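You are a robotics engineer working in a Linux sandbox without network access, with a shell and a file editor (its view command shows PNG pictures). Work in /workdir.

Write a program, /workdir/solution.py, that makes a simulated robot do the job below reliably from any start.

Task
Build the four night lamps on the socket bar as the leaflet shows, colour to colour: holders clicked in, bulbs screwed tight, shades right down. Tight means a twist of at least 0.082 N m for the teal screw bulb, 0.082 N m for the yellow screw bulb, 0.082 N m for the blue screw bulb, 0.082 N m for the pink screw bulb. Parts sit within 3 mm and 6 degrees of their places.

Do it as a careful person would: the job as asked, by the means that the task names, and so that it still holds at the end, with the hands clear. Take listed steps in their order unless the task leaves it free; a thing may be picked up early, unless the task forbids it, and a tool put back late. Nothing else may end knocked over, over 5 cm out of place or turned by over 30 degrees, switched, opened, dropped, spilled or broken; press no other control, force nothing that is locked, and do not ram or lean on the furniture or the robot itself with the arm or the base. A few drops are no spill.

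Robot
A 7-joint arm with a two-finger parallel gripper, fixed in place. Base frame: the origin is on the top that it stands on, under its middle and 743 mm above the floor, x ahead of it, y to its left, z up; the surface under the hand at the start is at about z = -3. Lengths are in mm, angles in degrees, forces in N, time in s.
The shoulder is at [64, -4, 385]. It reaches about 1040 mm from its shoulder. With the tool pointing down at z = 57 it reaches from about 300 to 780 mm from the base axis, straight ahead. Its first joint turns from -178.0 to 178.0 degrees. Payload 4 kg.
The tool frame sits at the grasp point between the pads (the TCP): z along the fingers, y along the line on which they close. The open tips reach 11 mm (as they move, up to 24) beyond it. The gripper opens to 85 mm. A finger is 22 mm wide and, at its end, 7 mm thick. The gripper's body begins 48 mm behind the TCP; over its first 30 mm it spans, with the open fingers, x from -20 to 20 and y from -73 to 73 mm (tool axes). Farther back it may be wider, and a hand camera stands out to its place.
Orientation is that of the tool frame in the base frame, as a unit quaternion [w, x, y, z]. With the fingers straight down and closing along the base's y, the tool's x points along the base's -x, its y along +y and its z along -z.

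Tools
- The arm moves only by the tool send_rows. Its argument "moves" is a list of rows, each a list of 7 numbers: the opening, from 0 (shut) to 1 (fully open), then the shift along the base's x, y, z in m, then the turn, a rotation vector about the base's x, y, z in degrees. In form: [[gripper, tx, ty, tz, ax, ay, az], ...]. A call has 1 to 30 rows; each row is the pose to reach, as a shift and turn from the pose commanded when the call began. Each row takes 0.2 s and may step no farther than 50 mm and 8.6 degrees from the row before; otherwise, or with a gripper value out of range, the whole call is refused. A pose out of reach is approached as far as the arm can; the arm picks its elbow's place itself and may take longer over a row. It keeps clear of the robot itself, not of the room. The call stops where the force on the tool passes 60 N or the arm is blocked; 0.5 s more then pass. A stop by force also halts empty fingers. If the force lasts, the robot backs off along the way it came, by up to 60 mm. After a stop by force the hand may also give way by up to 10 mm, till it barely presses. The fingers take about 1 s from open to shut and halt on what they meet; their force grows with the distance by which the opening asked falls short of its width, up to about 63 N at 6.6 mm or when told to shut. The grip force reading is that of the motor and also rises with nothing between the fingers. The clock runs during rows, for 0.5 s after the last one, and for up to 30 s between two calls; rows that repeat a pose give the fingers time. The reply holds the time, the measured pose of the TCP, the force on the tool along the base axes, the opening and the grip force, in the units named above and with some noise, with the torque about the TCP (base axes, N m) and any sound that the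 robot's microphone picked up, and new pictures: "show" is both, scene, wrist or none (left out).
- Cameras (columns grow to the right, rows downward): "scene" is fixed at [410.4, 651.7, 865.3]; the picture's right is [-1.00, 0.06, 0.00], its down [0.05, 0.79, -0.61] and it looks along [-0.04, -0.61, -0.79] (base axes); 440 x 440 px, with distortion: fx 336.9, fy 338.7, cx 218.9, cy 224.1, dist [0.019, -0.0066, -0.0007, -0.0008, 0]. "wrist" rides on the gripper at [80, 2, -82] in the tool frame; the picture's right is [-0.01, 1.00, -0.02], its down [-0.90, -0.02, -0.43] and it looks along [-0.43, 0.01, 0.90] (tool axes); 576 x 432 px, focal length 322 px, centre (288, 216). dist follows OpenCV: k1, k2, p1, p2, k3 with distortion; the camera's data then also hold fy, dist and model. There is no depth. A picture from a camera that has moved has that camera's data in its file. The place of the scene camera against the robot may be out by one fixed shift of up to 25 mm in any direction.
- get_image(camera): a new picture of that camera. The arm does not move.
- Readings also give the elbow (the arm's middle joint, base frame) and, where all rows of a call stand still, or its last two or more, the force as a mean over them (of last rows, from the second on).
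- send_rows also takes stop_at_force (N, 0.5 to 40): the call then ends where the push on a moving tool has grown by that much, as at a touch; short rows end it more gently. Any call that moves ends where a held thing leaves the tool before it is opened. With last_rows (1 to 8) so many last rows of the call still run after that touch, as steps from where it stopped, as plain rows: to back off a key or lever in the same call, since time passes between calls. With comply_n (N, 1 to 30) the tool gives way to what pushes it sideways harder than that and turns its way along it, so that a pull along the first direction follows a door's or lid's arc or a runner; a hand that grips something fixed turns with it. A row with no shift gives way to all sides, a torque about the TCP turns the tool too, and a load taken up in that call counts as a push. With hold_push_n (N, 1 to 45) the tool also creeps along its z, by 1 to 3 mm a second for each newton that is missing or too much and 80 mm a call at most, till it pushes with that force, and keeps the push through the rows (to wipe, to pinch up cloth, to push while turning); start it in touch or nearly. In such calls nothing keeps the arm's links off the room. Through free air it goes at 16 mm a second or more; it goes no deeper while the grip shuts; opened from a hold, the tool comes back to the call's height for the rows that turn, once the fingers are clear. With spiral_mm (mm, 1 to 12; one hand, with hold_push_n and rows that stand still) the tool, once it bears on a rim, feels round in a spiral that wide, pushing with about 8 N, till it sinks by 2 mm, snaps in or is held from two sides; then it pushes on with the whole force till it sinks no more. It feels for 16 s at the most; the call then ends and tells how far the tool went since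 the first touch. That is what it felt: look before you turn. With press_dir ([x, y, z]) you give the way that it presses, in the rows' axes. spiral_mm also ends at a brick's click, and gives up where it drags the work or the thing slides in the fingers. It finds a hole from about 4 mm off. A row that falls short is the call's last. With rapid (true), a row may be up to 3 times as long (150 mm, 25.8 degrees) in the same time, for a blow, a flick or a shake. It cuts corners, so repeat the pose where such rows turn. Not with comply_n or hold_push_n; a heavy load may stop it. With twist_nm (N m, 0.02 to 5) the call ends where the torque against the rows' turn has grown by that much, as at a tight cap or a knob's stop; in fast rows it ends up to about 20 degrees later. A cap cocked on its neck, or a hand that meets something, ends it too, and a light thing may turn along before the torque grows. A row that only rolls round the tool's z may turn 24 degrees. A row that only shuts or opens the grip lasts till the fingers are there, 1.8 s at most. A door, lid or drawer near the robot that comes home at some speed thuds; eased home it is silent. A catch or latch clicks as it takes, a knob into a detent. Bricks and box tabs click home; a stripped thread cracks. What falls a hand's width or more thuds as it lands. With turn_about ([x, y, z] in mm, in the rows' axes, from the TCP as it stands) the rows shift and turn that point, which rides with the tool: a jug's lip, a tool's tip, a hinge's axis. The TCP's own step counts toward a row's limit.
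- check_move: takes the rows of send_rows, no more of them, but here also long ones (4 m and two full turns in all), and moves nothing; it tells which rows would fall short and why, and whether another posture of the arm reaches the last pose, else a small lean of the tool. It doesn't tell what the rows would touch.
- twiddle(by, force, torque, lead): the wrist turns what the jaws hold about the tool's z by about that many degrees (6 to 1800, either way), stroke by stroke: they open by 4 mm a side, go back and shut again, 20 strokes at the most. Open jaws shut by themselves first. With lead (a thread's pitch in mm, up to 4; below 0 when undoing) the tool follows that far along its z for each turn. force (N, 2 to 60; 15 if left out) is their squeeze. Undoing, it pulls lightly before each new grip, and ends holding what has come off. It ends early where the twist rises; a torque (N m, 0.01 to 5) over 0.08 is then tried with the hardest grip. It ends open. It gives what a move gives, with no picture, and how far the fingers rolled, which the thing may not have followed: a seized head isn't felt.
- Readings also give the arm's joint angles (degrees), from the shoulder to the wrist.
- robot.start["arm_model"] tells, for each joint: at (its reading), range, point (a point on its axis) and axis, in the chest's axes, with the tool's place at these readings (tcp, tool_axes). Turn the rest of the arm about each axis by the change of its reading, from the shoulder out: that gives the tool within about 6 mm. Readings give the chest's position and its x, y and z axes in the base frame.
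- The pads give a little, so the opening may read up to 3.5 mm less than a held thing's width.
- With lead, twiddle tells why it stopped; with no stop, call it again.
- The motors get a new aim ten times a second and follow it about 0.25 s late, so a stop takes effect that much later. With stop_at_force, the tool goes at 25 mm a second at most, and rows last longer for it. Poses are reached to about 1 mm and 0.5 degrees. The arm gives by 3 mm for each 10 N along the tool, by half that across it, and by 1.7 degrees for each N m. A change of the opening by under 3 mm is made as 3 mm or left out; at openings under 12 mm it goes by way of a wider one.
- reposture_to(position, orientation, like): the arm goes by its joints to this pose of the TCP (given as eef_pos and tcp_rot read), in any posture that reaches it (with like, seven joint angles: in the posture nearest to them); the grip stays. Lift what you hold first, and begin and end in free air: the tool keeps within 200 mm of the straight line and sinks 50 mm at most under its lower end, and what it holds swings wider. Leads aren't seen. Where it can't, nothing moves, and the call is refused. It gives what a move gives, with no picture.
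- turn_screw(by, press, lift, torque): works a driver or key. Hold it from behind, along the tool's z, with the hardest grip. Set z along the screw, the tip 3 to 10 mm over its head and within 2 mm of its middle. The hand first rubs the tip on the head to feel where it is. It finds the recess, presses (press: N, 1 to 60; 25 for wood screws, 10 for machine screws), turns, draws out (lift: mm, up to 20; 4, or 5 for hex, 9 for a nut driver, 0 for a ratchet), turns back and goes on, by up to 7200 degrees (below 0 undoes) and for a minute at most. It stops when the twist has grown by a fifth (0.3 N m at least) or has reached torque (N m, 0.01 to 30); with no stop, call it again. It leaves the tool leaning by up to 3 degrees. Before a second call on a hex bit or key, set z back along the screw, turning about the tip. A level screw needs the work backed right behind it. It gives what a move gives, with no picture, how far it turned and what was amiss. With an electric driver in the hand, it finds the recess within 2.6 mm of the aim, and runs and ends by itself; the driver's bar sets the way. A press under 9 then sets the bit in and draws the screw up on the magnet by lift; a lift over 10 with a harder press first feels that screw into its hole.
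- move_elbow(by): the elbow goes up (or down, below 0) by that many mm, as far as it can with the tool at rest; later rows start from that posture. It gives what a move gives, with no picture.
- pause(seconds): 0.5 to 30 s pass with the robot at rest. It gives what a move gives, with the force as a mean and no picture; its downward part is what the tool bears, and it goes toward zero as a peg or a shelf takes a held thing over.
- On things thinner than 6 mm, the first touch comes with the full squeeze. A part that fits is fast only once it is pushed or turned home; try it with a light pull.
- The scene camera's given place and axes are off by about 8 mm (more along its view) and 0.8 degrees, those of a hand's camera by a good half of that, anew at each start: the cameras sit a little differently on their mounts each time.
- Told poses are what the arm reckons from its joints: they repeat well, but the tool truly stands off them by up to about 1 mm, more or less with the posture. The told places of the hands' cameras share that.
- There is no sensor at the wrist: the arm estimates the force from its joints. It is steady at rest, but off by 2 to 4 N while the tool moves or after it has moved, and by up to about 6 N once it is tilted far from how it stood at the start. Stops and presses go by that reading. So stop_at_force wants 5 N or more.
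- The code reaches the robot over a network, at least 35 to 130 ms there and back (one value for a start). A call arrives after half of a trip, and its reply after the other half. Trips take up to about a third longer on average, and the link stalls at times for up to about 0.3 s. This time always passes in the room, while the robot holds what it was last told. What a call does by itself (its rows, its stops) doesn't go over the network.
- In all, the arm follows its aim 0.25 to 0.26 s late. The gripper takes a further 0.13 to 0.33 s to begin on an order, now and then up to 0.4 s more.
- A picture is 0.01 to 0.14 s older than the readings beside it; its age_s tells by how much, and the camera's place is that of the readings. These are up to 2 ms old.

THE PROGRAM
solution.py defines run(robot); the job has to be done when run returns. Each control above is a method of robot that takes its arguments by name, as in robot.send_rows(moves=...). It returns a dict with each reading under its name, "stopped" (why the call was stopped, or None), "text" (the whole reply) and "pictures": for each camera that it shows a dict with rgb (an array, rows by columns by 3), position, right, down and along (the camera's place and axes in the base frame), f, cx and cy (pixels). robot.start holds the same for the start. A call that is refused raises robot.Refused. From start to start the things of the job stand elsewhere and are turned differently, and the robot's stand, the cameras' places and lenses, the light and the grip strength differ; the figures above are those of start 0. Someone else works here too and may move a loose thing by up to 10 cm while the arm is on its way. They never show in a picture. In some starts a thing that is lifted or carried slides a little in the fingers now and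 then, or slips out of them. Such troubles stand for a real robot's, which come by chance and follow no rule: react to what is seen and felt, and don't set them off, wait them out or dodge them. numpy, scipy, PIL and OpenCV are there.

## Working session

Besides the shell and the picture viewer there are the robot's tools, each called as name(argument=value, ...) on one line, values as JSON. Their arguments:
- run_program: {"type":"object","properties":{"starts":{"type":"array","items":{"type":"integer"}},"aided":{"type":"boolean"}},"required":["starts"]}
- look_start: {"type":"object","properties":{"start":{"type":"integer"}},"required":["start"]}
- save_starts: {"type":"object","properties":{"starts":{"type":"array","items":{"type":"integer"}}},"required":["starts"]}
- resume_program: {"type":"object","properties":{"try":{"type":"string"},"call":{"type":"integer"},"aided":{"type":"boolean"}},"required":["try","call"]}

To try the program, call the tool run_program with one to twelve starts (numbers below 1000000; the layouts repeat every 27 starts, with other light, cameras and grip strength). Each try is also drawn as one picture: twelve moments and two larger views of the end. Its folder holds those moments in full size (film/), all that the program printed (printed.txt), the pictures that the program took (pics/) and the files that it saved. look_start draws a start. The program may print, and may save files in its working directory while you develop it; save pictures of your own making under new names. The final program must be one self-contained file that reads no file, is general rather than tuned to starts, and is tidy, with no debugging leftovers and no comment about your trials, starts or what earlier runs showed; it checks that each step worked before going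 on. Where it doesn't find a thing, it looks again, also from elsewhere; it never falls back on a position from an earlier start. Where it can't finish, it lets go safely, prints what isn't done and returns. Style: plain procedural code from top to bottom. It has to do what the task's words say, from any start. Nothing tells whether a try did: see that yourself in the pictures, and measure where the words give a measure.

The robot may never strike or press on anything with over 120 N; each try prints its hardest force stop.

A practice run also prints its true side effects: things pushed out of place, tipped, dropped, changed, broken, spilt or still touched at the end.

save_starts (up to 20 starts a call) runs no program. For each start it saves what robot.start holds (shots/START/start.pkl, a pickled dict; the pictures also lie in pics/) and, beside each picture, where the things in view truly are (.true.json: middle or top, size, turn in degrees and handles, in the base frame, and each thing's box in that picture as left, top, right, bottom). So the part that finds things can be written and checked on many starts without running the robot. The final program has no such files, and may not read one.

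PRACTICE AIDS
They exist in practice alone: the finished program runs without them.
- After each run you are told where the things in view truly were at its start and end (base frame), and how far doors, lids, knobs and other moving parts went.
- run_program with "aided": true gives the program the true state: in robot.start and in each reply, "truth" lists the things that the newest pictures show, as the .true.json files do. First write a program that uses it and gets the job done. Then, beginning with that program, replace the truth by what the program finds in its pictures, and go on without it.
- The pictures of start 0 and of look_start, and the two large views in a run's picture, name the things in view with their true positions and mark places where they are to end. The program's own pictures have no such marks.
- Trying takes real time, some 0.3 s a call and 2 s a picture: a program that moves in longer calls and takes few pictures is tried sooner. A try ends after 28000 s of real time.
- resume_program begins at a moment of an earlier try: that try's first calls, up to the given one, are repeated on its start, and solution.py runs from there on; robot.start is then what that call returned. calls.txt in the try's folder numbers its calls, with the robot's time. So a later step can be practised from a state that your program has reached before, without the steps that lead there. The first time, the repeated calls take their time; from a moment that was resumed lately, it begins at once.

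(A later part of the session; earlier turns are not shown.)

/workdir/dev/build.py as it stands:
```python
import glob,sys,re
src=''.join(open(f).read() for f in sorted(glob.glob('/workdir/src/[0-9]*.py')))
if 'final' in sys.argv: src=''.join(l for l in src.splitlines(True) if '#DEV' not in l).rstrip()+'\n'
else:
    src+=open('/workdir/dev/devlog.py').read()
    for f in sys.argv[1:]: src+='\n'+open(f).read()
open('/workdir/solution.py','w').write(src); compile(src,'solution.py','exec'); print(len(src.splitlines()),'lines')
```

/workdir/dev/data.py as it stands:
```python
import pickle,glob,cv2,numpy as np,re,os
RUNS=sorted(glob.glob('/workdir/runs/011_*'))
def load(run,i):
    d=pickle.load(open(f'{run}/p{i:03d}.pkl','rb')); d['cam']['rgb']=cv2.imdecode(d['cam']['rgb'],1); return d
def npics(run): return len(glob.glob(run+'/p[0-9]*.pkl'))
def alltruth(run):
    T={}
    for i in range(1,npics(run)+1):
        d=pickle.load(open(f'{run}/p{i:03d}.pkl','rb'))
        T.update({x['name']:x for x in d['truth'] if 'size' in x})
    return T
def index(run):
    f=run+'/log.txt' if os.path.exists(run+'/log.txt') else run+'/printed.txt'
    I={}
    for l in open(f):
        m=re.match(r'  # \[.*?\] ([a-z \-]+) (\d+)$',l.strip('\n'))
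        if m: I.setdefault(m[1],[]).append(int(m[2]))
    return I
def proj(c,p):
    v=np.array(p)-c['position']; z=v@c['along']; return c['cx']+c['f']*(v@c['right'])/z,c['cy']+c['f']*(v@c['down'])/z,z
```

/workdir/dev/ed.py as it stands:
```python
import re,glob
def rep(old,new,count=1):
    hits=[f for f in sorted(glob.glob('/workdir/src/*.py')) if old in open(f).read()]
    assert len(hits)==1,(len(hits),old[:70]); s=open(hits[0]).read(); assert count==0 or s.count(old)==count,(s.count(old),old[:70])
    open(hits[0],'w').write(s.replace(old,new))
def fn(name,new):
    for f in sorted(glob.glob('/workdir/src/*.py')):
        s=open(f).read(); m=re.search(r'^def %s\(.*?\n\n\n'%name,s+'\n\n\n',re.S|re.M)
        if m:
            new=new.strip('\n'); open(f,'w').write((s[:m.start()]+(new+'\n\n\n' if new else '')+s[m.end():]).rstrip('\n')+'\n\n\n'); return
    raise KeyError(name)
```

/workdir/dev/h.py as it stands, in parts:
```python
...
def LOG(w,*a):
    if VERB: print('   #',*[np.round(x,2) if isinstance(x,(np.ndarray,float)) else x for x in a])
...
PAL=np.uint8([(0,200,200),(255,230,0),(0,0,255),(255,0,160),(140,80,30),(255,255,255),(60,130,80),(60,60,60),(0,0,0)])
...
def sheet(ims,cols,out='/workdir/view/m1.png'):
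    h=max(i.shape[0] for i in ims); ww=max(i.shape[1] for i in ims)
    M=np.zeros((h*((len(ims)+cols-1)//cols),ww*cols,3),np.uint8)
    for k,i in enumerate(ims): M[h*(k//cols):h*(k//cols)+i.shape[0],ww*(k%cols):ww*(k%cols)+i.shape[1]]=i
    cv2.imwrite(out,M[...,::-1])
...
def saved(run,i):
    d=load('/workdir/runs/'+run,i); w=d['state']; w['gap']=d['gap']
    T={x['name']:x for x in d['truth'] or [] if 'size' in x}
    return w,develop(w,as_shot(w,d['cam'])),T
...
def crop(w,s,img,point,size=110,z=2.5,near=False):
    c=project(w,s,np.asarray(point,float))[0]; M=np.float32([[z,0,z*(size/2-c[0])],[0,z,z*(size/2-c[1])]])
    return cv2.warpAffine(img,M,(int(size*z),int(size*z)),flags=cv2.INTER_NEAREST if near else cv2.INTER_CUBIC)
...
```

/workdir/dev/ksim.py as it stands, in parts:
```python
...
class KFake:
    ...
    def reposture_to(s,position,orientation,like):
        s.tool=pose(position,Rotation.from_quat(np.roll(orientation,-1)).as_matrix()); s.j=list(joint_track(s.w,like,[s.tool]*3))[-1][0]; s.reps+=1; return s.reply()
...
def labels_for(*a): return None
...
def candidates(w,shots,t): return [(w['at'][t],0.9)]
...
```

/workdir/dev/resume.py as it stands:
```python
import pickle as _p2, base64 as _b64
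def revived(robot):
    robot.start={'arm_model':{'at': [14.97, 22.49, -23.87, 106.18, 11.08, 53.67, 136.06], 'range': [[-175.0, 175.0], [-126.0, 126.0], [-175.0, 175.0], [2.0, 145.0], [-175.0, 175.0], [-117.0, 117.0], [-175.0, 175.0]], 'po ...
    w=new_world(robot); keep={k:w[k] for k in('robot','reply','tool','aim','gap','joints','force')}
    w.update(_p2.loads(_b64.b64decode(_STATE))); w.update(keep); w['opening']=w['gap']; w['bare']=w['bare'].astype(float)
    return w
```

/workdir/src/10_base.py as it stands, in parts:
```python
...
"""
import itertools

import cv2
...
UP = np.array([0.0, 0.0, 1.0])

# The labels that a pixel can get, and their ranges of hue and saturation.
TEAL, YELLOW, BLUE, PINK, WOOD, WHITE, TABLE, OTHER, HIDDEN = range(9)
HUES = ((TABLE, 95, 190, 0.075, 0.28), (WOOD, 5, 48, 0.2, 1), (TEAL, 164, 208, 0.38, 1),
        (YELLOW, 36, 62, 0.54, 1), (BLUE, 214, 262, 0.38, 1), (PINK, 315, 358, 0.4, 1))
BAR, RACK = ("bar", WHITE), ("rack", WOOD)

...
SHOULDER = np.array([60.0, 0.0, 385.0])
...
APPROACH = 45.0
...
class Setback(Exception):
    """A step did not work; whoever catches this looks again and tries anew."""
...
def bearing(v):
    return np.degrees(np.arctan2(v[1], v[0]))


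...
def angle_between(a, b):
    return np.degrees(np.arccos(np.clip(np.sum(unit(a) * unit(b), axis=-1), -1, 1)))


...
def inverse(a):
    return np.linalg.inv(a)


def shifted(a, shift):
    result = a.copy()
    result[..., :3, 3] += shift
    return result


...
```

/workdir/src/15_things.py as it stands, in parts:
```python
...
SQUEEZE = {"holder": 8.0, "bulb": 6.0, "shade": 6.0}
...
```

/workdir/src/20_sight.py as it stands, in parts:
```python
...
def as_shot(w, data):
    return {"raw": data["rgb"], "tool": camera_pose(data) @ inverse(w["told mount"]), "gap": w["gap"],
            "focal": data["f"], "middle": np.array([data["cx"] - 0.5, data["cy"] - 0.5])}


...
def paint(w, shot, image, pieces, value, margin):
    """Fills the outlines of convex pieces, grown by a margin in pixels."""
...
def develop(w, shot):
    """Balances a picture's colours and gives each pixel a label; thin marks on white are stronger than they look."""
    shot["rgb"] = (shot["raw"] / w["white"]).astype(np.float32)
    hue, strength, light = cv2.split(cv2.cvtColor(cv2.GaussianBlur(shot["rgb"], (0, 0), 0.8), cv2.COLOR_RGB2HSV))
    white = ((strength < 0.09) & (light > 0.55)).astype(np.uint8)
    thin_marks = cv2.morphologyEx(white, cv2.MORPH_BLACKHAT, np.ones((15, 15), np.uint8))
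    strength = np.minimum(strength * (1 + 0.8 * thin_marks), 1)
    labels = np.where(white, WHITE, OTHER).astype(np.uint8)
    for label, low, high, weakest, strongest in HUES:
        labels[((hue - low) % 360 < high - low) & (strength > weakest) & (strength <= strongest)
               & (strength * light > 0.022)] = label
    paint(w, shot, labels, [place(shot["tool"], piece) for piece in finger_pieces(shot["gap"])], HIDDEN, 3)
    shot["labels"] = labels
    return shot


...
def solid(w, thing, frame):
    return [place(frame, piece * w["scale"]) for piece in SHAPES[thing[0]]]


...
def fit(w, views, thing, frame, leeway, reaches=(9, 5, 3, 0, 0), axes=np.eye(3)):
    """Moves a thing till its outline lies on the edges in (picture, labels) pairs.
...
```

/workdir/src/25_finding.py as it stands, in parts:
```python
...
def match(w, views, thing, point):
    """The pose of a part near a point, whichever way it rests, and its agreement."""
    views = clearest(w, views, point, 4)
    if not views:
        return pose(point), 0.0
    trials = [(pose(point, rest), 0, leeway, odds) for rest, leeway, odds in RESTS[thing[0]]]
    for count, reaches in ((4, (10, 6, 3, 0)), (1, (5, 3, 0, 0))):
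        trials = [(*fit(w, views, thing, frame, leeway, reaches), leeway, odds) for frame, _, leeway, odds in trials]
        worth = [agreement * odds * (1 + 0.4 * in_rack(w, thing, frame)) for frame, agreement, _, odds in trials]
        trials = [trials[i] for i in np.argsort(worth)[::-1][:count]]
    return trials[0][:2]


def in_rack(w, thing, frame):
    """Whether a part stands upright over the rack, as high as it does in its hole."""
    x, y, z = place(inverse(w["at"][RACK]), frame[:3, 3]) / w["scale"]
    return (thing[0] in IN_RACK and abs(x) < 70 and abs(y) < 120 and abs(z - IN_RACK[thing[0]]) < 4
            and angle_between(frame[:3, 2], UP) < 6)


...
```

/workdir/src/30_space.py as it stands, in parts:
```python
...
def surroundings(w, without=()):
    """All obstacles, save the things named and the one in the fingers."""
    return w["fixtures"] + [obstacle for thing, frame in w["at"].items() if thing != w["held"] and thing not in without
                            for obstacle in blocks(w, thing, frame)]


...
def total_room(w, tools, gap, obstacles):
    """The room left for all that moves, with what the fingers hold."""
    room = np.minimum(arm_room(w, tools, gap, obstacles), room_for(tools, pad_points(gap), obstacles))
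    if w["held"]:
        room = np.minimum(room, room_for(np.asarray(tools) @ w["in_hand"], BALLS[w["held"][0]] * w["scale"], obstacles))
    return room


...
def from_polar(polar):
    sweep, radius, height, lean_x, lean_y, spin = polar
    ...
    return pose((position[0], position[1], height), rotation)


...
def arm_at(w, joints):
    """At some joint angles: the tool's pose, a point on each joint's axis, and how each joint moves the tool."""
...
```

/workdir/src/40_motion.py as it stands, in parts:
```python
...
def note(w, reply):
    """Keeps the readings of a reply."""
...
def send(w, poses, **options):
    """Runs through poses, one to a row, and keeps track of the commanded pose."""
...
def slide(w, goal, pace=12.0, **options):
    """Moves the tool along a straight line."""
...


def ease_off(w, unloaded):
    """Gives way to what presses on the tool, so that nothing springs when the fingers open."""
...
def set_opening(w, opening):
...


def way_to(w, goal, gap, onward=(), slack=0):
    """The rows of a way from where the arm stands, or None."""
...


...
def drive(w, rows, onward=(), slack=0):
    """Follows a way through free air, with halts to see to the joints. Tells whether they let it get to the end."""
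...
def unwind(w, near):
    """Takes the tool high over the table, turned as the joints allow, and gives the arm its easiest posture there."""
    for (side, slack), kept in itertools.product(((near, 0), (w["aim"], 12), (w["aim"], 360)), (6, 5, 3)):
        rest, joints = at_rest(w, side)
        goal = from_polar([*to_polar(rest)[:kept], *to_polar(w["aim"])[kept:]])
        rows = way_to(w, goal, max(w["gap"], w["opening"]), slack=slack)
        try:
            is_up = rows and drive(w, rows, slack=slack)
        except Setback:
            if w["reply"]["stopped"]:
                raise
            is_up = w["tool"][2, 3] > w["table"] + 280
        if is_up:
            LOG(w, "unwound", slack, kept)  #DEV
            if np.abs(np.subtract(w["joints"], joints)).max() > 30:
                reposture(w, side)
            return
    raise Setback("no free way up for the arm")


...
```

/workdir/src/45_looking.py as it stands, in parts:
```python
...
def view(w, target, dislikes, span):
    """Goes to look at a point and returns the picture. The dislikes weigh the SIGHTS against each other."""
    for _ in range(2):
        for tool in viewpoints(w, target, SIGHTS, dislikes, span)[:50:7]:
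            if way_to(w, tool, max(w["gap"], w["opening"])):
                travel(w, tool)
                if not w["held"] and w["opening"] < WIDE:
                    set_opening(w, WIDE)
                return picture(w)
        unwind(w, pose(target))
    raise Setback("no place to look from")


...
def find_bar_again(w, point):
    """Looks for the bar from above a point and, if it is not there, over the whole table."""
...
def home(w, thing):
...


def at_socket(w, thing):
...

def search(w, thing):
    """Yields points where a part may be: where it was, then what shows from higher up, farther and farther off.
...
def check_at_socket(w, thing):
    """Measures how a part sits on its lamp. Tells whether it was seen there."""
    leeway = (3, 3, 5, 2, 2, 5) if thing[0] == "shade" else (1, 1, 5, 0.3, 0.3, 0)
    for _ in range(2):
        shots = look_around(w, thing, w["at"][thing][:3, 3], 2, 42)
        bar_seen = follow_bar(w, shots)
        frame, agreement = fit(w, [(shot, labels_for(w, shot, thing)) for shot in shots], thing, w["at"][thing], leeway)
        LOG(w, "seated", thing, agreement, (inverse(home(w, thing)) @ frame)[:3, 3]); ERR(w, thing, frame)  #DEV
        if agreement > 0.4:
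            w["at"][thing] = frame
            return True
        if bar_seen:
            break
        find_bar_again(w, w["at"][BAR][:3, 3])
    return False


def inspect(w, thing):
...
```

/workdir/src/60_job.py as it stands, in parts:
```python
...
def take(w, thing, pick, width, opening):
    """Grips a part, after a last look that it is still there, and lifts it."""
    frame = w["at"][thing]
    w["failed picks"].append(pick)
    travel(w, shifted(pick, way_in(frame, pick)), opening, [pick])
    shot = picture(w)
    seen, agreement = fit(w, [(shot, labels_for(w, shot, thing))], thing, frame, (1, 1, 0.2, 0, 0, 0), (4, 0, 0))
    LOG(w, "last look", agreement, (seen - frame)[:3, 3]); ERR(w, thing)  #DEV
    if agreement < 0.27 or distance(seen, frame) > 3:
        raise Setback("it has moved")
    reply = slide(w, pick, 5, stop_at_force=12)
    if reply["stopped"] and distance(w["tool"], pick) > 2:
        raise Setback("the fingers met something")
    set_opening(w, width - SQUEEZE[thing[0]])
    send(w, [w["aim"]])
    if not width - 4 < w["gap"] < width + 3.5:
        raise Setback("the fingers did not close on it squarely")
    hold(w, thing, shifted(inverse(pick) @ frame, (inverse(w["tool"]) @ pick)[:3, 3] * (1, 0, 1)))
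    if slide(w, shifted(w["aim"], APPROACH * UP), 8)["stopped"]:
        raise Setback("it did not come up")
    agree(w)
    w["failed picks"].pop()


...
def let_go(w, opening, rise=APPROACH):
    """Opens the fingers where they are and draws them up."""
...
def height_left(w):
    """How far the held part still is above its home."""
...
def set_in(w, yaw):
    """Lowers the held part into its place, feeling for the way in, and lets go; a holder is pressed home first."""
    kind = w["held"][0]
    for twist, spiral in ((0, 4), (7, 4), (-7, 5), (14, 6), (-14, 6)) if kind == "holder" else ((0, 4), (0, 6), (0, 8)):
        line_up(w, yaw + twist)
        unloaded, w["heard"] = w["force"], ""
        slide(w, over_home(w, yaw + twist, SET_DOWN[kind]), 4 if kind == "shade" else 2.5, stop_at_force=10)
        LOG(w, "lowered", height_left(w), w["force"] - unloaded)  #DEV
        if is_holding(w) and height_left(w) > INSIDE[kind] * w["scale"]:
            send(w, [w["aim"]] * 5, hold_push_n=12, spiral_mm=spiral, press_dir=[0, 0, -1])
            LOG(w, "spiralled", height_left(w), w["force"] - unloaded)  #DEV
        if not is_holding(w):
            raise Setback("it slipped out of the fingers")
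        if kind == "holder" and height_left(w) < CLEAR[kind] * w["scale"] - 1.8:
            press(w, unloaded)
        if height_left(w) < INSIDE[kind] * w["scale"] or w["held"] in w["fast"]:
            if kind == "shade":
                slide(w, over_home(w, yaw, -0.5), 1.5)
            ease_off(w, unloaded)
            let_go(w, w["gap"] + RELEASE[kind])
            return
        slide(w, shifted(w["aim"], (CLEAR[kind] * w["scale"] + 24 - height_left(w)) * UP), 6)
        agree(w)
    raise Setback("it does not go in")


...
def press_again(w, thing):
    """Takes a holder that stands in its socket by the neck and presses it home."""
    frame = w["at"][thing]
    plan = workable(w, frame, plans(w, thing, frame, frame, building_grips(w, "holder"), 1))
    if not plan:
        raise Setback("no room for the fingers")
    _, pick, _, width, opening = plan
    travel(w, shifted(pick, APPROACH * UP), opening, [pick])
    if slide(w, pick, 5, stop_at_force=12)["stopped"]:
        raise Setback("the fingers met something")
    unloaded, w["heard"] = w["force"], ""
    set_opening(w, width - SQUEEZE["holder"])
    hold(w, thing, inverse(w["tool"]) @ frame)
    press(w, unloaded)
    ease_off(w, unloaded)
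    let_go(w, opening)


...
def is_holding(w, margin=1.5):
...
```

```bash
cd /workdir && cat > /tmp/t.py <<'EOF'
exec(open('/workdir/dev/h.py').read())
H0=HUES
for f in sorted(glob.glob('/workdir/runs/02*/p030.pkl')):
    run=f.split('/')[-2]; L=open('/workdir/runs/%s/log.txt'%run).read().split('\n')
    HUES=H0
    w,s,T=saved(run,17); hs=[]
    for k in range(1,12):
        sh=develop(w,as_shot(dict(w,gap=85),load('/workdir/runs/'+run,k)['cam']))
        m=np.zeros_like(sh['labels']); paint(w,sh,m,solid(w,RACK,w['at'][RACK]),1,0)
        hsv=cv2.cvtColor(cv2.GaussianBlur(sh["rgb"], (0, 0), 0.8), cv2.COLOR_RGB2HSV)
        hs.append(hsv[(m>0)&(sh['labels']==WOOD)])
    hs=np.vstack(hs); q=np.percentile(hs[:,0],[50,90,95]); thr=max(38,q[0]+12)
    VAR={'now':H0,'40':H0+((YELLOW,40,62,0.36,1),),'ad':H0+((YELLOW,thr,62,0.36,1),)}
    out=[]
    for i,l in enumerate(L):
        m=re.search(r"\|p(\d+)\] (seated|last look)",l)
        k=m and re.search(r"\('(\w+)', (\d)\)",L[i+1])
        if not k or k[2]!='1' or k[1]!='holder': continue
        n=int(m[1]); t=(k[1],1)
        if run=='028_start1013' and n>42: continue
        row=[]
        for nm,H in VAR.items():
            HUES=H
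            w,s,T=saved(run,n); S=[s]+([saved(run,n-1)[1]] if m[2]=='seated' else [])
            lee=(1,1,.2,0,0,0) if m[2]!='seated' else (1,1,5,.3,.3,0)
            fr,a=fit(w,[(x,labels_for(w,x,t)) for x in S],t,w['at'][t],lee,*([(4,0,0)] if m[2]!='seated' else []))
            row.append('%.2f'%a)
        out.append(m[2][0]+':'+'/'.join(row))
    print(run,q.round(),np.median(hs[:,1]).round(2),' '.join(out))
EOF
time python3 /tmp/t.py
```

```text
022_start45 [27. 32. 34.] 0.49 l:0.74/0.75/0.75 l:0.76/0.76/0.74 s:0.53/0.70/0.69
022_start46 [25. 30. 31.] 0.43 l:0.73/0.70/0.72 l:0.81/0.77/0.76 s:0.69/0.72/0.74
022_start52 [25. 31. 33.] 0.42 l:0.63/0.69/0.69 l:0.72/0.69/0.69 s:0.49/0.59/0.59
022_start57 [28. 33. 35.] 0.38 l:0.73/0.67/0.67 l:0.70/0.68/0.68 s:0.57/0.68/0.68
022_start65 [29. 33. 34.] 0.41 l:0.71/0.52/0.52 l:0.74/0.72/0.72 s:0.72/0.72/0.73
022_start66 [29. 33. 34.] 0.43 l:0.68/0.72/0.73 l:0.73/0.69/0.70 s:0.57/0.72/0.70
022_start68 [24. 29. 31.] 0.43 l:0.75/0.80/0.80 l:0.72/0.72/0.72 s:0.58/0.67/0.67
022_start72 [31. 36. 38.] 0.45 l:0.67/0.68/0.70 l:0.80/0.78/0.78 s:0.58/0.70/0.70
022_start73 [25. 30. 30.] 0.46 l:0.66/0.67/0.68 l:0.77/0.75/0.75 s:0.56/0.70/0.70
022_start74 [31. 35. 36.] 0.46 l:0.75/0.76/0.76 l:0.72/0.74/0.74 s:0.57/0.60/0.59
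022_start75 [32. 36. 38.] 0.46 l:0.78/0.79/0.80 l:0.77/0.75/0.76 s:0.58/0.63/0.59
022_start77 [29. 33. 35.] 0.44 l:0.70/0.80/0.80 l:0.71/0.70/0.70 s:0.73/0.71/0.71
026_start1013 [29. 34. 36.] 0.39 
028_start1007 [26. 30. 32.] 0.41 l:0.76/0.81/0.81 l:0.76/0.75/0.75 s:0.44/0.70/0.69Traceback (most recent call last):
  File "/tmp/t.py", line 9, in <module>
    m=np.zeros_like(sh['labels']); paint(w,sh,m,solid(w,RACK,w['at'][RACK]),1,0)
                                                             ~~~~~~~^^^^^^
KeyError: ('rack', 4)

real	0m8.292s
user	0m8.037s
sys	0m0.163s
```

```bash
cd /workdir && cat > /tmp/t.py <<'EOF'
exec(open('/workdir/dev/h.py').read())
H0=HUES; H1=H0+((YELLOW,40,62,0.36,1),)
rows=[];res={}
for f in sorted(glob.glob('/workdir/runs/02[28]*/p030.pkl')):
    run=f.split('/')[-2]; L=open('/workdir/runs/%s/log.txt'%run).read().split('\n')
    for i,l in enumerate(L):
        m=re.search(r"\|p(\d+)\] ===== yellow (\w+) \d",l)
        if not m: continue
        n=int(m[1]); t=(m[2],1)
        if run=='028_start1013' and n>30: continue
        row=[]
        for H in (H0,H1):
            HUES=H
            w,s,T=saved(run,n+1)
            if t not in w['at'] or at_socket(w,t) or w['held']: break
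            S=[saved(run,n+k)[1] for k in (1,2,3)]
            c=candidates(w,S,t); row.append(c[0][1] if c else 0)
            if run=='022_start65' and t[0]=='holder' and len(rows)<6:
                p=w['at'][t][:3,3]
                if H is H0: raw=[crop(w,x,x['raw'],p,150,2) for x in S]
                rows+=[crop(w,x,PAL[x['labels']],p,150,2,True) for x in S]
        if row: res.setdefault(t[0],[]).append((row,run))
for k,v in res.items():
    A=np.array([r for r,_ in v]); print(k,len(A),A.min(0),A.mean(0),[(np.round(r,2).tolist(),n[9:]) for r,n in v if abs(r[0]-r[1])>.05])
sheet(raw+rows,3)
EOF
time python3 /tmp/t.py
```

```text
holder 29 [0.53 0.61] [0.77 0.77] [([0.68, 0.61], '65'), ([0.53, 0.61], '1013')]
bulb 14 [0.71 0.71] [0.78 0.79] []
shade 15 [0.65 0.64] [0.73 0.73] []
real	0m26.284s
user	0m26.140s
sys	0m0.296s
```

View /workdir/view/m1.png

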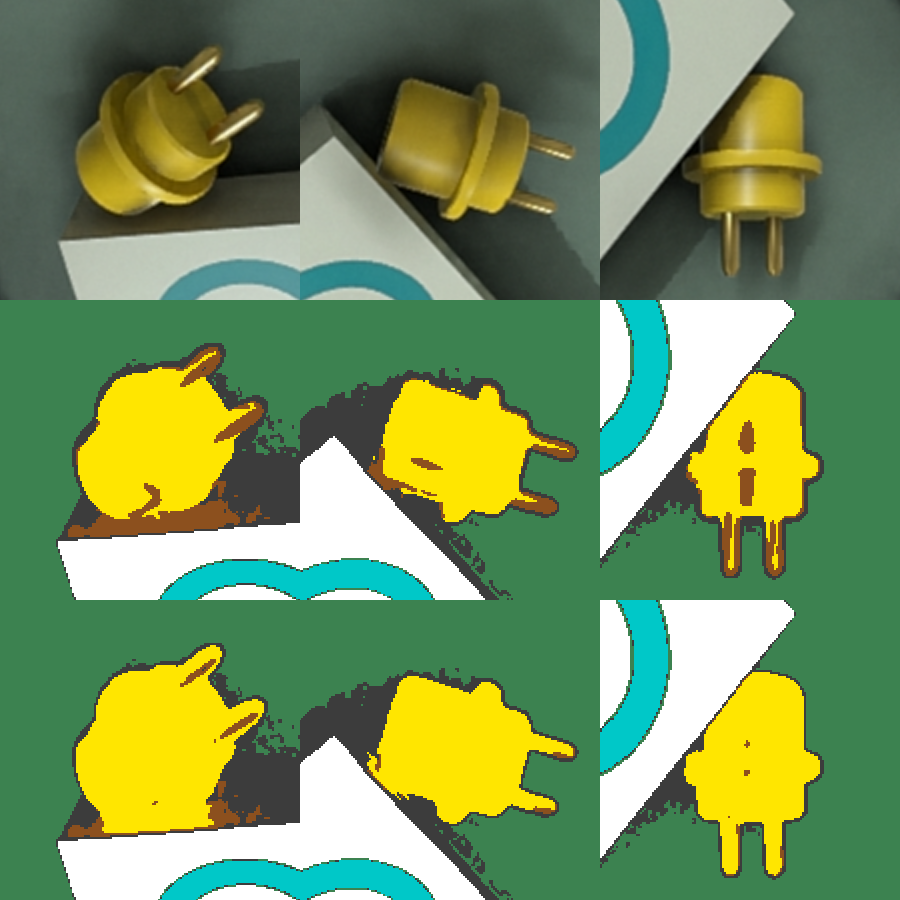

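```bash
cd /workdir && cat > /tmp/e.py <<'EOF'
exec(open('/workdir/dev/ed.py').read())
rep('''# The labels that a pixel can get, and their ranges of hue and saturation.
''','''# The labels that a pixel can get, their ranges of hue and saturation and their least brightness; gloss pales yellow.
''')
rep('''HUES = ((TABLE, 95, 190, 0.075, 0.28), (WOOD, 5, 48, 0.2, 1), (TEAL, 164, 208, 0.38, 1),
        (YELLOW, 36, 62, 0.54, 1), (BLUE, 214, 262, 0.38, 1), (PINK, 315, 358, 0.4, 1))
''','''HUES = ((TABLE, 95, 190, 0.075, 0.28, 0), (WOOD, 5, 48, 0.2, 1, 0), (TEAL, 164, 208, 0.38, 1, 0),
        (YELLOW, 36, 62, 0.54, 1, 0), (YELLOW, 40, 62, 0.34, 1, 0.4), (BLUE, 214, 262, 0.38, 1, 0),
        (PINK, 315, 358, 0.4, 1, 0))
''')
rep('''    for label, low, high, weakest, strongest in HUES:
        labels[((hue - low) % 360 < high - low) & (strength > weakest) & (strength <= strongest)
               & (strength * light > 0.022)] = label
''','''    for label, low, high, weakest, strongest, darkest in HUES:
        labels[((hue - low) % 360 < high - low) & (strength > weakest) & (strength <= strongest)
               & (light > darkest) & (strength * light > 0.022)] = label
''')
# a part that was felt to be fast is where it belongs
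rep('''    """Measures how a part sits on its lamp. Tells whether it was seen there."""''',
    '''    """Measures how a part sits on its lamp. Tells whether it is there: seen, or else felt to be fast."""''')
rep('''        find_bar_again(w, w["at"][BAR][:3, 3])
    return False
''','''        find_bar_again(w, w["at"][BAR][:3, 3])
    w["at"][thing] = home(w, thing) if thing in w["fast"] else w["at"][thing]
    return thing in w["fast"]
''')
rep('''    w["at"][thing] = home(w, thing) if thing in w["fast"] else w["at"][thing]
''','''    if thing in w["fast"]:
        w["at"][thing] = home(w, thing)
''')
fn('press','''
def press(w):
    """Pushes the held holder down till it clicks."""
    for push in (25, 36, 45):
        if "snap" not in w["heard"]:
            send(w, [w["aim"]] * 8, hold_push_n=push, press_dir=[0, 0, -1])
    LOG(w, "pressed", height_left(w), w["force"], w["heard"])  #DEV
    if "snap" in w["heard"]:
        w["fast"].add(w["held"])
''')
rep('''            press(w, unloaded)
''','''            press(w)
''')
rep('''    press(w, unloaded)
    ease_off(w, unloaded)
''','''    press(w)
    if (w["force"] - unloaded)[2] > 38 and height_left(w) < 2:
        w["fast"].add(thing)
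    ease_off(w, unloaded)
''')
rep('''by the neck and presses it home."""''','''by the neck and presses till it clicks, or is down and bears the push."""''')
fn('at_socket','''
def at_socket(w, thing, frame=None):
    offset = inverse(home(w, thing)) @ (w["at"][thing] if frame is None else frame)
    return np.hypot(*offset[:2, 3]) < 7 and abs(offset[2, 3]) < 11 and angle_between(offset[:3, 2], UP) < 15
''')
rep('''        worth = [agreement * odds * (1 + 0.4 * in_rack(w, thing, frame)) for frame, agreement, _, odds in trials]
''','''        worth = [agreement * odds * (1.4 if in_rack(w, thing, frame) or at_socket(w, thing, frame) else 1)
                 for frame, agreement, _, odds in trials]
''')
rep('''        raise Setback("the fingers met something")
    set_opening(w, width - SQUEEZE[thing[0]])
''','''        raise Setback("the fingers met something")
    unloaded = min(w["force"][2] - 2, 0)
    set_opening(w, width - SQUEEZE[thing[0]])
''')
rep('''    if slide(w, shifted(w["aim"], APPROACH * UP), 8)["stopped"]:
        raise Setback("it did not come up")
''','''    if slide(w, shifted(w["aim"], APPROACH * UP), 8)["stopped"] or w["force"][2] < unloaded - 6:
        if is_holding(w):
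            slide(w, pick, 5, stop_at_force=20)
            let_go(w, opening)
        raise Setback("it did not come up freely")
''')
EOF
python3 /tmp/e.py; cat > /tmp/t.py <<'EOF'
exec(open('/workdir/dev/h.py').read())
H1=HUES; H0=tuple(h for h in HUES if h[5]==0); H2=tuple((*h[:5],0.3) if h[5] else h for h in HUES)
res={}
for f in sorted(glob.glob('/workdir/runs/02*/p030.pkl')):
    run=f.split('/')[-2]; L=open('/workdir/runs/%s/log.txt'%run).read().split('\n')
    for i,l in enumerate(L):
        m=re.search(r"\|p(\d+)\] (seated|last look)",l)
        k=m and re.search(r"\('(\w+)', (\d)\)",L[i+1])
        if not k or k[2]!='1': continue
        n=int(m[1]); t=(k[1],1)
        if run=='028_start1013' and n>42: continue
        row=[]
        for H in (H0,H1,H2):
            HUES=H
            w,s,T=saved(run,n); S=[s]+([saved(run,n-1)[1]] if m[2]=='seated' else [])
            lee=(1,1,.2,0,0,0) if m[2]!='seated' else (3,3,5,2,2,5) if t[0]=='shade' else (1,1,5,.3,.3,0)
            fr,a=fit(w,[(x,labels_for(w,x,t)) for x in S],t,w['at'][t],lee,*([(4,0,0)] if m[2]!='seated' else []))
            row.append(a)
        res.setdefault((m[2],t[0]),[]).append((row,run))
for k,v in res.items():
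    A=np.array([r for r,_ in v]); print(k,len(A),'min',A.min(0),'mean',A.mean(0),'worst change',(A-A[:,:1]).min(0))
EOF
python3 /tmp/t.py; grep -h "reposture" runs/028_start1013/calls.txt | head -8 | cut -c1-420; cat dev/fake.py | head -40
```

```text
('last look', 'holder') 30 min [0.49 0.65 0.66] mean [0.72 0.73 0.73] worst change [ 0.   -0.06 -0.05]
('seated', 'holder') 15 min [0.36 0.62 0.6 ] mean [0.58 0.68 0.69] worst change [ 0.   -0.01 -0.01]
('last look', 'bulb') 14 min [0.67 0.67 0.67] mean [0.72 0.71 0.71] worst change [ 0.   -0.03 -0.03]
('seated', 'bulb') 28 min [0.61 0.67 0.67] mean [0.68 0.73 0.73] worst change [ 0.   -0.02 -0.02]
('last look', 'shade') 15 min [0. 0. 0.] mean [0.61 0.61 0.61] worst change [ 0.   -0.01 -0.01]
('seated', 'shade') 28 min [0.56 0.56 0.56] mean [0.65 0.66 0.66] worst change [ 0.   -0.01 -0.01]
92 206.8 s reposture_to
288 614.5 s reposture_to
353 719.8 s reposture_to
450 916.8 s reposture_to
553 1098.4 s reposture_to
599 1162.1 s reposture_to
708 1323.1 s reposture_to
754 1386.8 s reposture_to
class Fake:
    class Refused(Exception): pass
    def __init__(s,w): s.w=w; s.tool=w['tool'].copy(); s.t=0
    def check_move(s,moves):
        assert len(moves)<=30,len(moves)
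        return {'text':'every row is in reach'}
    def send_rows(s,moves,**k):
        assert 1<=len(moves)<=30
        m=moves[-1]; s.tool=pose(s.tool[:3,3]+np.array(m[1:4])*1000,turn(m[4:])@s.tool[:3,:3]); s.t+=0.2*len(moves)+.5
        q=Rotation.from_matrix(s.tool[:3,:3]).as_quat()
        return {'stopped':None,'time_s':s.t,'eef_pos':s.tool[:3,3].tolist(),'tcp_rot':[q[3],*q[:3]],'force':[0,0,0],'wrist_torque':[0,0,0],'finger_gap':m[0]*85,'gripper_force':0,'joint angles':[0]*7}
def ERR(*a): pass
def stocked(run):
    import pickle,os
    fn='/tmp/w_%s.pkl'%run
    if os.path.exists(fn): w=pickle.load(open(fn,'rb'))
    else:
        w,S,T,I=calibrated('/workdir/runs/'+run); take_stock(w,S[1:12])
        for t in itertools.product(KINDS,range(4)):
            if tname(t) in T:
                f,a,V=truthfit(w,S,T,I,t)
                if f is not None:
                    if t[0]=='holder' and T[tname(t)]['tilt']>30: f=with_pins(w,[s for s,_ in V[:2]],f)
                    w['at'][t]=f
        w['T']=T; pickle.dump(w,open(fn,'wb'))
    w['tool']=w['aim']=from_polar((20,400,300,0,0,0)); w.update(opening=85.,heard='',fast=set()); w['robot']=Fake(w); S=pickle.load(open('/workdir/shots/5/start.pkl','rb')); w['robot'].start=S; w['chest']=pose(S['chest position'],np.transpose(S['chest axes'])); w['joints']=[20,18,0,103,0,59,0]
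    return w
```

```bash
cd /workdir && grep -n "at_rest\|reposture" src/*.py | grep -v "^src/40" | cut -c1-170; cat > /tmp/e.py <<'EOF'
exec(open('/workdir/dev/ed.py').read())
fn('at_rest','''
def at_rest(w, near):
    """An easy pose high over the table on the side where a pose lies, and the joint angles that go with it."""
    sweep = float(np.clip(bearing(near[:3, 3] - SHOULDER), -60, 50))
    return from_polar((sweep, 320, w["table"] + 349, 0, -20, 0)), np.array([sweep, 6, 0, 114, 0, 40, 0])
''')
fn('reposture','''
def reposture(w, goal):
    """Takes the joints to other angles in short steps, folding the arm on the way if the hand needs the room."""
    shares = np.linspace(0, 1, 21)[1:, None]
    for fold in np.outer((0, 10, 20, 28), (0, -0.7, 0, 1, 0, 0, 0)):
        track = w["joints"] + shares * (goal - w["joints"]) + np.sin(np.pi * shares) * fold
        tools = [arm_at(w, joints)[0] for joints in track]
        if total_room(w, tools, w["gap"], surroundings(w)).min() > 20:
            with contextlib.suppress(w["robot"].Refused):
                for tool, joints in zip(tools[4::5], track[4::5]):
                    quaternion = np.roll(Rotation.from_matrix(tool[:3, :3]).as_quat(), 1)
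                    note(w, w["robot"].reposture_to(position=tool[:3, 3].tolist(), orientation=quaternion.tolist(),
                                                    like=joints.tolist()))
                    w["aim"] = w["tool"]
                    LOG(w, "reposture", fold[3], w["joints"], joints.round(), w["tool"][:3, 3])  #DEV
                return
            LOG(w, "reposture refused")  #DEV
''')
rep('import itertools\n','import contextlib\nimport itertools\n')
rep('''            if np.abs(np.subtract(w["joints"], joints)).max() > 30:
                reposture(w, side)
''','''            if np.abs(joints - w["joints"]).max() > 30:
                reposture(w, joints)
''')
fn('travel','''
def get_to(w, goal, onward=()):
    """Takes the tool to a pose, in a posture from which it can go onward. Tells whether there was a way."""
    for attempt in range(4):
        rows = way_to(w, goal, max(w["gap"], w["opening"]), onward)
        if rows and drive(w, rows, onward):
            return True
        LOG(w, "replanning", bool(rows))  #DEV
        if not rows or attempt == 1:
            unwind(w, goal)
    return False


def travel(w, goal, opening=None, onward=()):
    w["opening"] = opening or w["opening"]
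    if not get_to(w, goal, onward):
        raise Setback("no free way for the arm")
''')
rep('''            if way_to(w, tool, max(w["gap"], w["opening"])):
                travel(w, tool)
                if not''','''            if way_to(w, tool, max(w["gap"], w["opening"])) and get_to(w, tool):
                if not''')
EOF
python3 /tmp/e.py; cat dev/mkstate.py; awk '($2>163 && $2<165.5) || ($2>425 && $2<427.5)' runs/028_start1013/calls.txt
python3 dev/mkstate.py 028_start1013 27
cat > /tmp/x.py <<'EOF'
def run(robot):
    w=revived(robot); w['opening']=19.3
    print(w['joints'],w['held'])
    unwind(w,w['aim']); print(w['joints'],w['gap'])
EOF
python3 dev/build.py /tmp/state.py dev/resume.py /tmp/x.py
```

```text
src/50_grips.py:144:        layings, choices, start = [], [], at_rest(w, pose(spot))
src/50_grips.py:155:        plan = workable(w, frame, choices) or workable(w, frame, choices, at_rest(w, frame))
src/60_job.py:250:    direct = workable(w, frame, choices) or workable(w, frame, choices, at_rest(w, frame))
src/60_job.py:268:        if route(w, *at_rest(w, start), shifted(start, APPROACH * UP), SHUT, [start, end]):
exec(open('/workdir/dev/h.py').read()); import base64
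w,s,T=revive(sys.argv[1],int(sys.argv[2])); w.pop('robot'); w['bare']=np.minimum(w['bare'],255).astype(np.uint8)
open('/tmp/state.py','w').write('_STATE=%r\n'%base64.b64encode(pickle.dumps(w)))
76 164.1 s send_rows
200 425.3 s send_rows
201 426.2 s move_elbow
1962 lines
```

resume_program(try="028_start1013", call=76, aided=true)

```text
start 1013: the program ran to its end; ended at 177 s after 8 calls; force stops 0; side effects: lamps holder yellow is still touched; picture: runs/029_start1013/film.png
truly, at the start (base frame, mm): socket bar middle [231.0, 184.0, 6.0], turned -90.0 degrees; teal mini shade middle [298.0, -335.0, 22.0], turned -33.0 degrees; yellow mini shade middle [182.0, -104.0, 30.0], turned -100.0 degrees; blue mini shade middle [180.0, -317.0, 22.0], turned -105.0 degrees; pink mini shade middle [307.0, -126.0, 30.0], turned 31.0 degrees; teal plug-in holder middle [212.0, 454.0, 26.0], turned -92.0 degrees; teal screw bulb middle [307.0, 564.0, 12.0], turned -67.0 degrees; yellow plug-in holder middle [406.0, 406.0, 11.0], turned -31.0 degrees; blue plug-in holder middle [154.0, 456.0, 26.0], turned -92.0 degrees; blue screw bulb middle [385.0, 567.0, 4.0], turned 123.0 degrees; pink plug-in holder middle [271.0, 452.0, 26.0], turned -92.0 degrees; pink screw bulb middle [227.0, 607.0, 4.0], turned 24.0 degrees; night lamp leaflet middle [453.0, 164.0, 115.0], turned -91.0 degrees; bulb board middle [243.0, 492.0, 4.0], turned -92.0 degrees
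truly, at the end (base frame, mm): socket bar middle [231.0, 184.0, 6.0], turned -90.0 degrees; teal mini shade middle [298.0, -335.0, 22.0], turned -33.0 degrees; yellow mini shade middle [182.0, -104.0, 30.0], turned -100.0 degrees; blue mini shade middle [180.0, -317.0, 22.0], turned -105.0 degrees; pink mini shade middle [307.0, -126.0, 30.0], turned 31.0 degrees; teal plug-in holder middle [212.0, 454.0, 26.0], turned -92.0 degrees; teal screw bulb middle [307.0, 564.0, 12.0], turned -67.0 degrees; yellow plug-in holder middle [346.0, 342.0, 332.0], turned -24.0 degrees; yellow screw bulb middle [157.0, 536.0, 26.0], turned -111.0 degrees; blue plug-in holder middle [154.0, 456.0, 26.0], turned -92.0 degrees; blue screw bulb middle [385.0, 567.0, 4.0], turned 123.0 degrees; pink plug-in holder middle [271.0, 452.0, 26.0], turned -92.0 degrees; pink screw bulb middle [227.0, 607.0, 4.0], turned 24.0 degrees; night lamp leaflet middle [453.0, 164.0, 115.0], turned -91.0 degrees; bulb board middle [243.0, 492.0, 4.0], turned -92.0 degrees
[-7.9, 24.7, -76.9, 113.8, -139.1, -46.5, 141.1] ('holder', 1)
[46.4, 6.1, -4.1, 113.8, 1.0, 40.0, -0.9] 26.4
```

```bash
cd /workdir && cat runs/029*/log.txt | cut -c1-200
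```

```text
    . t166 n3  [333.3, 325.7, 339.1] e [-0.4 -0.5 -0. ] J [-7, 24, -76, 114, -138, -46, 140] F [-0.3, 0.3, -0.2] T -0.05 g19.3 26.4 91.1   IH [-2.2  0.1  0.8] t74/73
  # [166|128|0|p0] unwound 0 6
  # [168|132|0|p0] reposture 0.0 [6.9, 19.6, -57.5, 113.8, -104.8, -25.1, 106.1] [   7.   20.  -58.  114. -104.  -25.  106.] [421.8 420.7 398.6]
  # [168|133|0|p0] reposture refused
  # [170|136|0|p0] reposture 10.0 [19.8, 10.7, -40.3, 121.0, -77.5, -7.9, 78.0] [ 18.  11. -43. 121. -79.  -9.  80.] [367.9 445.  412.5]
  # [173|140|0|p0] reposture 10.0 [27.4, 5.8, -30.1, 124.1, -52.0, 6.9, 52.7] [ 28.   6. -29. 124. -52.   7.  53.] [302.7 437.4 396.9]
  # [175|143|0|p0] reposture 10.0 [35.9, 4.6, -17.8, 120.9, -25.8, 23.7, 26.3] [ 39.   4. -14. 121. -26.  24.  27.] [282.7 397.2 369.4]
  # [177|146|0|p0] reposture 10.0 [46.4, 6.1, -4.1, 113.8, 1.0, 40.0, -0.9] [ 50.   6.   0. 114.   0.  40.   0.] [330.9 324.3 355.6]
```

```bash
cd /workdir && python3 dev/mkstate.py 028_start1013 55 && python3 dev/build.py /tmp/state.py dev/resume.py /tmp/x.py
```

```text
1962 lines
```

resume_program(try="028_start1013", call=201, aided=true)

```text
start 1013: the program ran to its end; ended at 434 s after 9 calls; force stops 0; side effects: lamps holder teal is still touched; picture: runs/030_start1013/film.png
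truly, at the start (base frame, mm): socket bar middle [231.0, 184.0, 6.0], turned -90.0 degrees; teal mini shade middle [298.0, -335.0, 22.0], turned -33.0 degrees; yellow mini shade middle [182.0, -104.0, 30.0], turned -100.0 degrees; blue mini shade middle [180.0, -317.0, 22.0], turned -105.0 degrees; pink mini shade middle [307.0, -126.0, 30.0], turned 31.0 degrees; teal plug-in holder middle [212.0, 454.0, 26.0], turned -92.0 degrees; teal screw bulb middle [307.0, 564.0, 12.0], turned -67.0 degrees; yellow plug-in holder middle [406.0, 406.0, 11.0], turned -31.0 degrees; blue plug-in holder middle [154.0, 456.0, 26.0], turned -92.0 degrees; blue screw bulb middle [385.0, 567.0, 4.0], turned 123.0 degrees; pink plug-in holder middle [271.0, 452.0, 26.0], turned -92.0 degrees; pink screw bulb middle [227.0, 607.0, 4.0], turned 24.0 degrees; night lamp leaflet middle [453.0, 164.0, 115.0], turned -91.0 degrees; bulb board middle [243.0, 492.0, 4.0], turned -92.0 degrees
truly, at the end (base frame, mm): socket bar middle [482.0, -313.0, 6.0], turned 116.0 degrees; teal mini shade middle [298.0, -335.0, 22.0], turned -33.0 degrees; yellow mini shade middle [181.0, -103.0, 30.0], turned -100.0 degrees; blue mini shade middle [180.0, -317.0, 22.0], turned -105.0 degrees; pink mini shade middle [301.0, -104.0, 30.0], turned 67.0 degrees; teal plug-in holder middle [331.0, 323.0, 324.0], turned -143.0 degrees; teal screw bulb middle [298.0, 559.0, 12.0], turned -93.0 degrees; yellow plug-in holder middle [502.0, -355.0, 33.0], turned 116.0 degrees; yellow screw bulb middle [147.0, 533.0, 26.0], turned -111.0 degrees; blue plug-in holder middle [143.0, 454.0, 26.0], turned -92.0 degrees; blue screw bulb middle [385.0, 567.0, 4.0], turned 123.0 degrees; pink plug-in holder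 middle [262.0, 449.0, 26.0], turned -90.0 degrees; pink screw bulb middle [227.0, 607.0, 4.0], turned 24.0 degrees; night lamp leaflet middle [447.0, 160.0, 115.0], turned -89.0 degrees; bulb board middle [233.0, 490.0, 4.0], turned -92.0 degrees
[69.7, 16.7, 32.8, 104.1, 156.9, -56.8, -122.4] ('holder', 0)
[48.1, 6.1, -2.1, 113.6, 0.7, 40.5, -0.7] 26.9
```

```bash
cd /workdir && cat runs/030*/log.txt | cut -c1-170; python3 dev/mkstate.py 026_start1013 31; sed -i "s/; w\['opening'\]=19.3//" /tmp/x.py; python3 dev/build.py /tmp/state.py dev/resume.py /tmp/x.py
```

```text
    . t420 n7  [437.6, 367.7, 336.3] e [ 0.2 -0.3  0. ] J [12, 19, -39, 128, 139, 20, -95] F [-1.0, -0.6, 1.2] T -0.05 g19.3 26.9 92.1   IH [-11.4   1.1  -2.8] t50/53
    . t425 n9  [358.7, 356.3, 339.4] e [-0.2  0.1  0.3] J [-8, 44, -95, 117, 74, 59, -67] F [-1.0, 0.3, 0.3] T -0.05 g19.3 26.9 92.1   IH [-11.8   1.5  -2. ] t30/33
  # [425|255|1|p0] foreseen [  7.  16. -52. 122.  57.  17. -54.]
  # [428|259|1|p0] elbow [15.4, 12.2, -40.3, 118.2, 23.8, 24.3, -22.7] 0.42
    . t429 n3  [333.6, 326.6, 339.2] e [-0.1  0.4  0.1] J [11, 12, -44, 114, 16, 38, -16] F [-0.7, 0.1, -0.6] T 0.08 g19.3 26.9 92.5   IH [-10.9   0.6  -2.3] t20/23
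  # [429|260|1|p0] unwound 0 6
  # [430|261|1|p0] reposture 0.0 [21.2, 10.4, -33.7, 114.2, 12.4, 38.7, -12.1] [ 21.  11. -34. 114.  12.  39. -12.] [332.3 322.9 337.2]
  # [431|263|1|p0] reposture 0.0 [30.7, 9.1, -22.4, 113.9, 8.0, 39.5, -7.9] [ 31.   9. -22. 114.   8.  39.  -8.] [331.6 321.7 339.6]
  # [433|264|1|p0] reposture 0.0 [38.9, 7.6, -12.9, 113.8, 4.7, 39.9, -4.7] [ 40.   8. -11. 114.   4.  40.  -4.] [331.1 321.9 346.5]
  # [434|266|1|p0] reposture 0.0 [48.1, 6.1, -2.1, 113.6, 0.7, 40.5, -0.7] [ 50.   6.   0. 114.   0.  40.   0.] [330.5 323.6 355.9]
1962 lines
```

resume_program(try="024_start1013", call=230, aided=true)

```text
start 1013: the program ran to its end; ended at 414 s after 6 calls; force stops 0; side effects: none; picture: runs/031_start1013/film.png
truly, at the start (base frame, mm): socket bar middle [231.0, 184.0, 6.0], turned -90.0 degrees; teal mini shade middle [298.0, -335.0, 22.0], turned -33.0 degrees; yellow mini shade middle [182.0, -104.0, 30.0], turned -100.0 degrees; blue mini shade middle [180.0, -317.0, 22.0], turned -105.0 degrees; pink mini shade middle [307.0, -126.0, 30.0], turned 31.0 degrees; teal plug-in holder middle [212.0, 454.0, 26.0], turned -92.0 degrees; teal screw bulb middle [307.0, 564.0, 12.0], turned -67.0 degrees; yellow plug-in holder middle [406.0, 406.0, 11.0], turned -31.0 degrees; blue plug-in holder middle [154.0, 456.0, 26.0], turned -92.0 degrees; blue screw bulb middle [385.0, 567.0, 4.0], turned 123.0 degrees; pink plug-in holder middle [271.0, 452.0, 26.0], turned -92.0 degrees; pink screw bulb middle [227.0, 607.0, 4.0], turned 24.0 degrees; night lamp leaflet middle [453.0, 164.0, 115.0], turned -91.0 degrees; bulb board middle [243.0, 492.0, 4.0], turned -92.0 degrees
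truly, at the end (base frame, mm): socket bar middle [231.0, 185.0, 6.0], turned -90.0 degrees; teal mini shade middle [373.0, -364.0, 22.0], turned -33.0 degrees; yellow mini shade middle [182.0, -104.0, 30.0], turned -100.0 degrees; blue mini shade middle [180.0, -317.0, 22.0], turned -105.0 degrees; pink mini shade middle [307.0, -126.0, 30.0], turned 31.0 degrees; teal plug-in holder middle [212.0, 454.0, 26.0], turned -92.0 degrees; teal screw bulb middle [307.0, 564.0, 12.0], turned -67.0 degrees; yellow plug-in holder middle [230.0, 231.0, 31.0], turned -90.0 degrees; yellow screw bulb middle [157.0, 536.0, 26.0], turned -111.0 degrees; blue plug-in holder middle [154.0, 456.0, 26.0], turned -92.0 degrees; blue screw bulb middle [385.0, 567.0, 4.0], turned 123.0 degrees; pink plug-in holder middle [271.0, 452.0, 26.0], turned -92.0 degrees; pink screw bulb middle [227.0, 607.0, 4.0], turned 24.0 degrees; night lamp leaflet middle [453.0, 164.0, 115.0], turned -91.0 degrees; bulb board middle [243.0, 492.0, 4.0], turned -92.0 degrees
[108.5, 34.4, 90.4, 109.3, 133.7, -64.8, -133.3] None
[108.7, 33.9, 88.8, 111.0, 128.5, -57.8, -130.8] 85.2
```

```bash
cd /workdir && cat runs/031*/log.txt | cut -c1-170
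```

```text
    . t414 n12  [357.7, 355.4, 339.1] e [23.9 29.3 -0. ] J [108, 33, 88, 111, 128, -57, -130] F [-0.5, -0.2, -0.4] T 0.05 g85.2 85.2 0.0   
  # [414|5|1|p0] foreseen [  97.   10.   55.  117.  163.  -39. -162.]
  # [414|5|1|p0] unwound 12 6
  # [414|6|1|p0] reposture refused
  # [414|6|1|p0] reposture refused
  # [414|6|1|p0] reposture refused
  # [414|6|1|p0] reposture refused
```

```bash
cd /workdir && cat > /tmp/e.py <<'EOF'
exec(open('/workdir/dev/ed.py').read())
fn('reposture','''
def reposture(w, goal):
    """Takes the joints to other angles: in one go, else in steps, else with the arm folded on the way to make room."""
    shares = np.linspace(0, 1, 25)[:, None]
    for stride, fold in ((24, 0), (8, 0), (6, 0), (6, 10), (6, 20), (6, 28)):
        track = w["joints"] + shares * (goal - w["joints"]) + np.sin(np.pi * shares) * (0, -0.7 * fold, 0, fold, 0, 0, 0)
        tools = [arm_at(w, joints)[0] for joints in track]
        if total_room(w, tools[1:], w["gap"], surroundings(w)).min() > 15:
            with contextlib.suppress(w["robot"].Refused):
                for tool, joints in zip(tools[stride::stride], track[stride::stride]):
                    quaternion = np.roll(Rotation.from_matrix(tool[:3, :3]).as_quat(), 1)
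                    note(w, w["robot"].reposture_to(position=tool[:3, 3].tolist(), orientation=quaternion.tolist(),
                                                    like=joints.tolist()))
                    w["aim"] = w["tool"]
                    LOG(w, "reposture", stride, fold, w["joints"], joints.round(), w["tool"][:3, 3])  #DEV
                return
            LOG(w, "reposture refused")  #DEV
''')
EOF
python3 /tmp/e.py; python3 dev/build.py /tmp/state.py dev/resume.py /tmp/x.py
```

```text
1962 lines
```

resume_program(try="024_start1013", call=230)

```text
start 1013: the program ran to its end; ended at 425 s after 3 calls; force stops 0; side effects: none; picture: runs/032_start1013/film.png
truly, at the start (base frame, mm): socket bar middle [231.0, 184.0, 6.0], turned -90.0 degrees; teal mini shade middle [298.0, -335.0, 22.0], turned -33.0 degrees; yellow mini shade middle [182.0, -104.0, 30.0], turned -100.0 degrees; blue mini shade middle [180.0, -317.0, 22.0], turned -105.0 degrees; pink mini shade middle [307.0, -126.0, 30.0], turned 31.0 degrees; teal plug-in holder middle [212.0, 454.0, 26.0], turned -92.0 degrees; teal screw bulb middle [307.0, 564.0, 12.0], turned -67.0 degrees; yellow plug-in holder middle [406.0, 406.0, 11.0], turned -31.0 degrees; blue plug-in holder middle [154.0, 456.0, 26.0], turned -92.0 degrees; blue screw bulb middle [385.0, 567.0, 4.0], turned 123.0 degrees; pink plug-in holder middle [271.0, 452.0, 26.0], turned -92.0 degrees; pink screw bulb middle [227.0, 607.0, 4.0], turned 24.0 degrees; night lamp leaflet middle [453.0, 164.0, 115.0], turned -91.0 degrees; bulb board middle [243.0, 492.0, 4.0], turned -92.0 degrees
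truly, at the end (base frame, mm): socket bar middle [231.0, 185.0, 6.0], turned -90.0 degrees; teal mini shade middle [373.0, -364.0, 22.0], turned -33.0 degrees; yellow mini shade middle [182.0, -104.0, 30.0], turned -100.0 degrees; blue mini shade middle [180.0, -317.0, 22.0], turned -105.0 degrees; pink mini shade middle [307.0, -126.0, 30.0], turned 31.0 degrees; teal plug-in holder middle [212.0, 454.0, 26.0], turned -92.0 degrees; teal screw bulb middle [307.0, 564.0, 12.0], turned -67.0 degrees; yellow plug-in holder middle [230.0, 231.0, 31.0], turned -90.0 degrees; yellow screw bulb middle [157.0, 536.0, 26.0], turned -111.0 degrees; blue plug-in holder middle [154.0, 456.0, 26.0], turned -92.0 degrees; blue screw bulb middle [385.0, 567.0, 4.0], turned 123.0 degrees; pink plug-in holder middle [271.0, 452.0, 26.0], turned -92.0 degrees; pink screw bulb middle [227.0, 607.0, 4.0], turned 24.0 degrees; night lamp leaflet middle [453.0, 164.0, 115.0], turned -91.0 degrees; bulb board middle [243.0, 492.0, 4.0], turned -92.0 degrees
[108.5, 34.4, 90.4, 109.3, 133.7, -64.8, -133.3] None
[49.1, 5.9, -1.2, 114.1, 0.7, 39.8, -0.5] 85.2
```

```bash
cd /workdir && cat runs/032*/log.txt | cut -c1-170; python3 dev/build.py; python3 dev/flakes.py | grep -v "unused local"
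```

```text
    . t414 n12  [358.1, 355.6, 339.2] e [24.3 29.5  0.1] J [108, 33, 88, 111, 128, -57, -130] F [-0.7, -0.3, -0.4] T 0.02 g85.2 85.2 0.0   
  # [414|5|1|p0] foreseen [  97.   10.   55.  117.  163.  -39. -162.]
  # [414|5|1|p0] unwound 12 6
  # [425|11|1|p0] reposture 24 0 [49.1, 5.9, -1.2, 114.1, 0.7, 39.8, -0.5] [ 50.   6.   0. 114.   0.  40.   0.] [330.6 323.9 355.7]
1948 lines
unused ['run', 'wall']
longest 130
```

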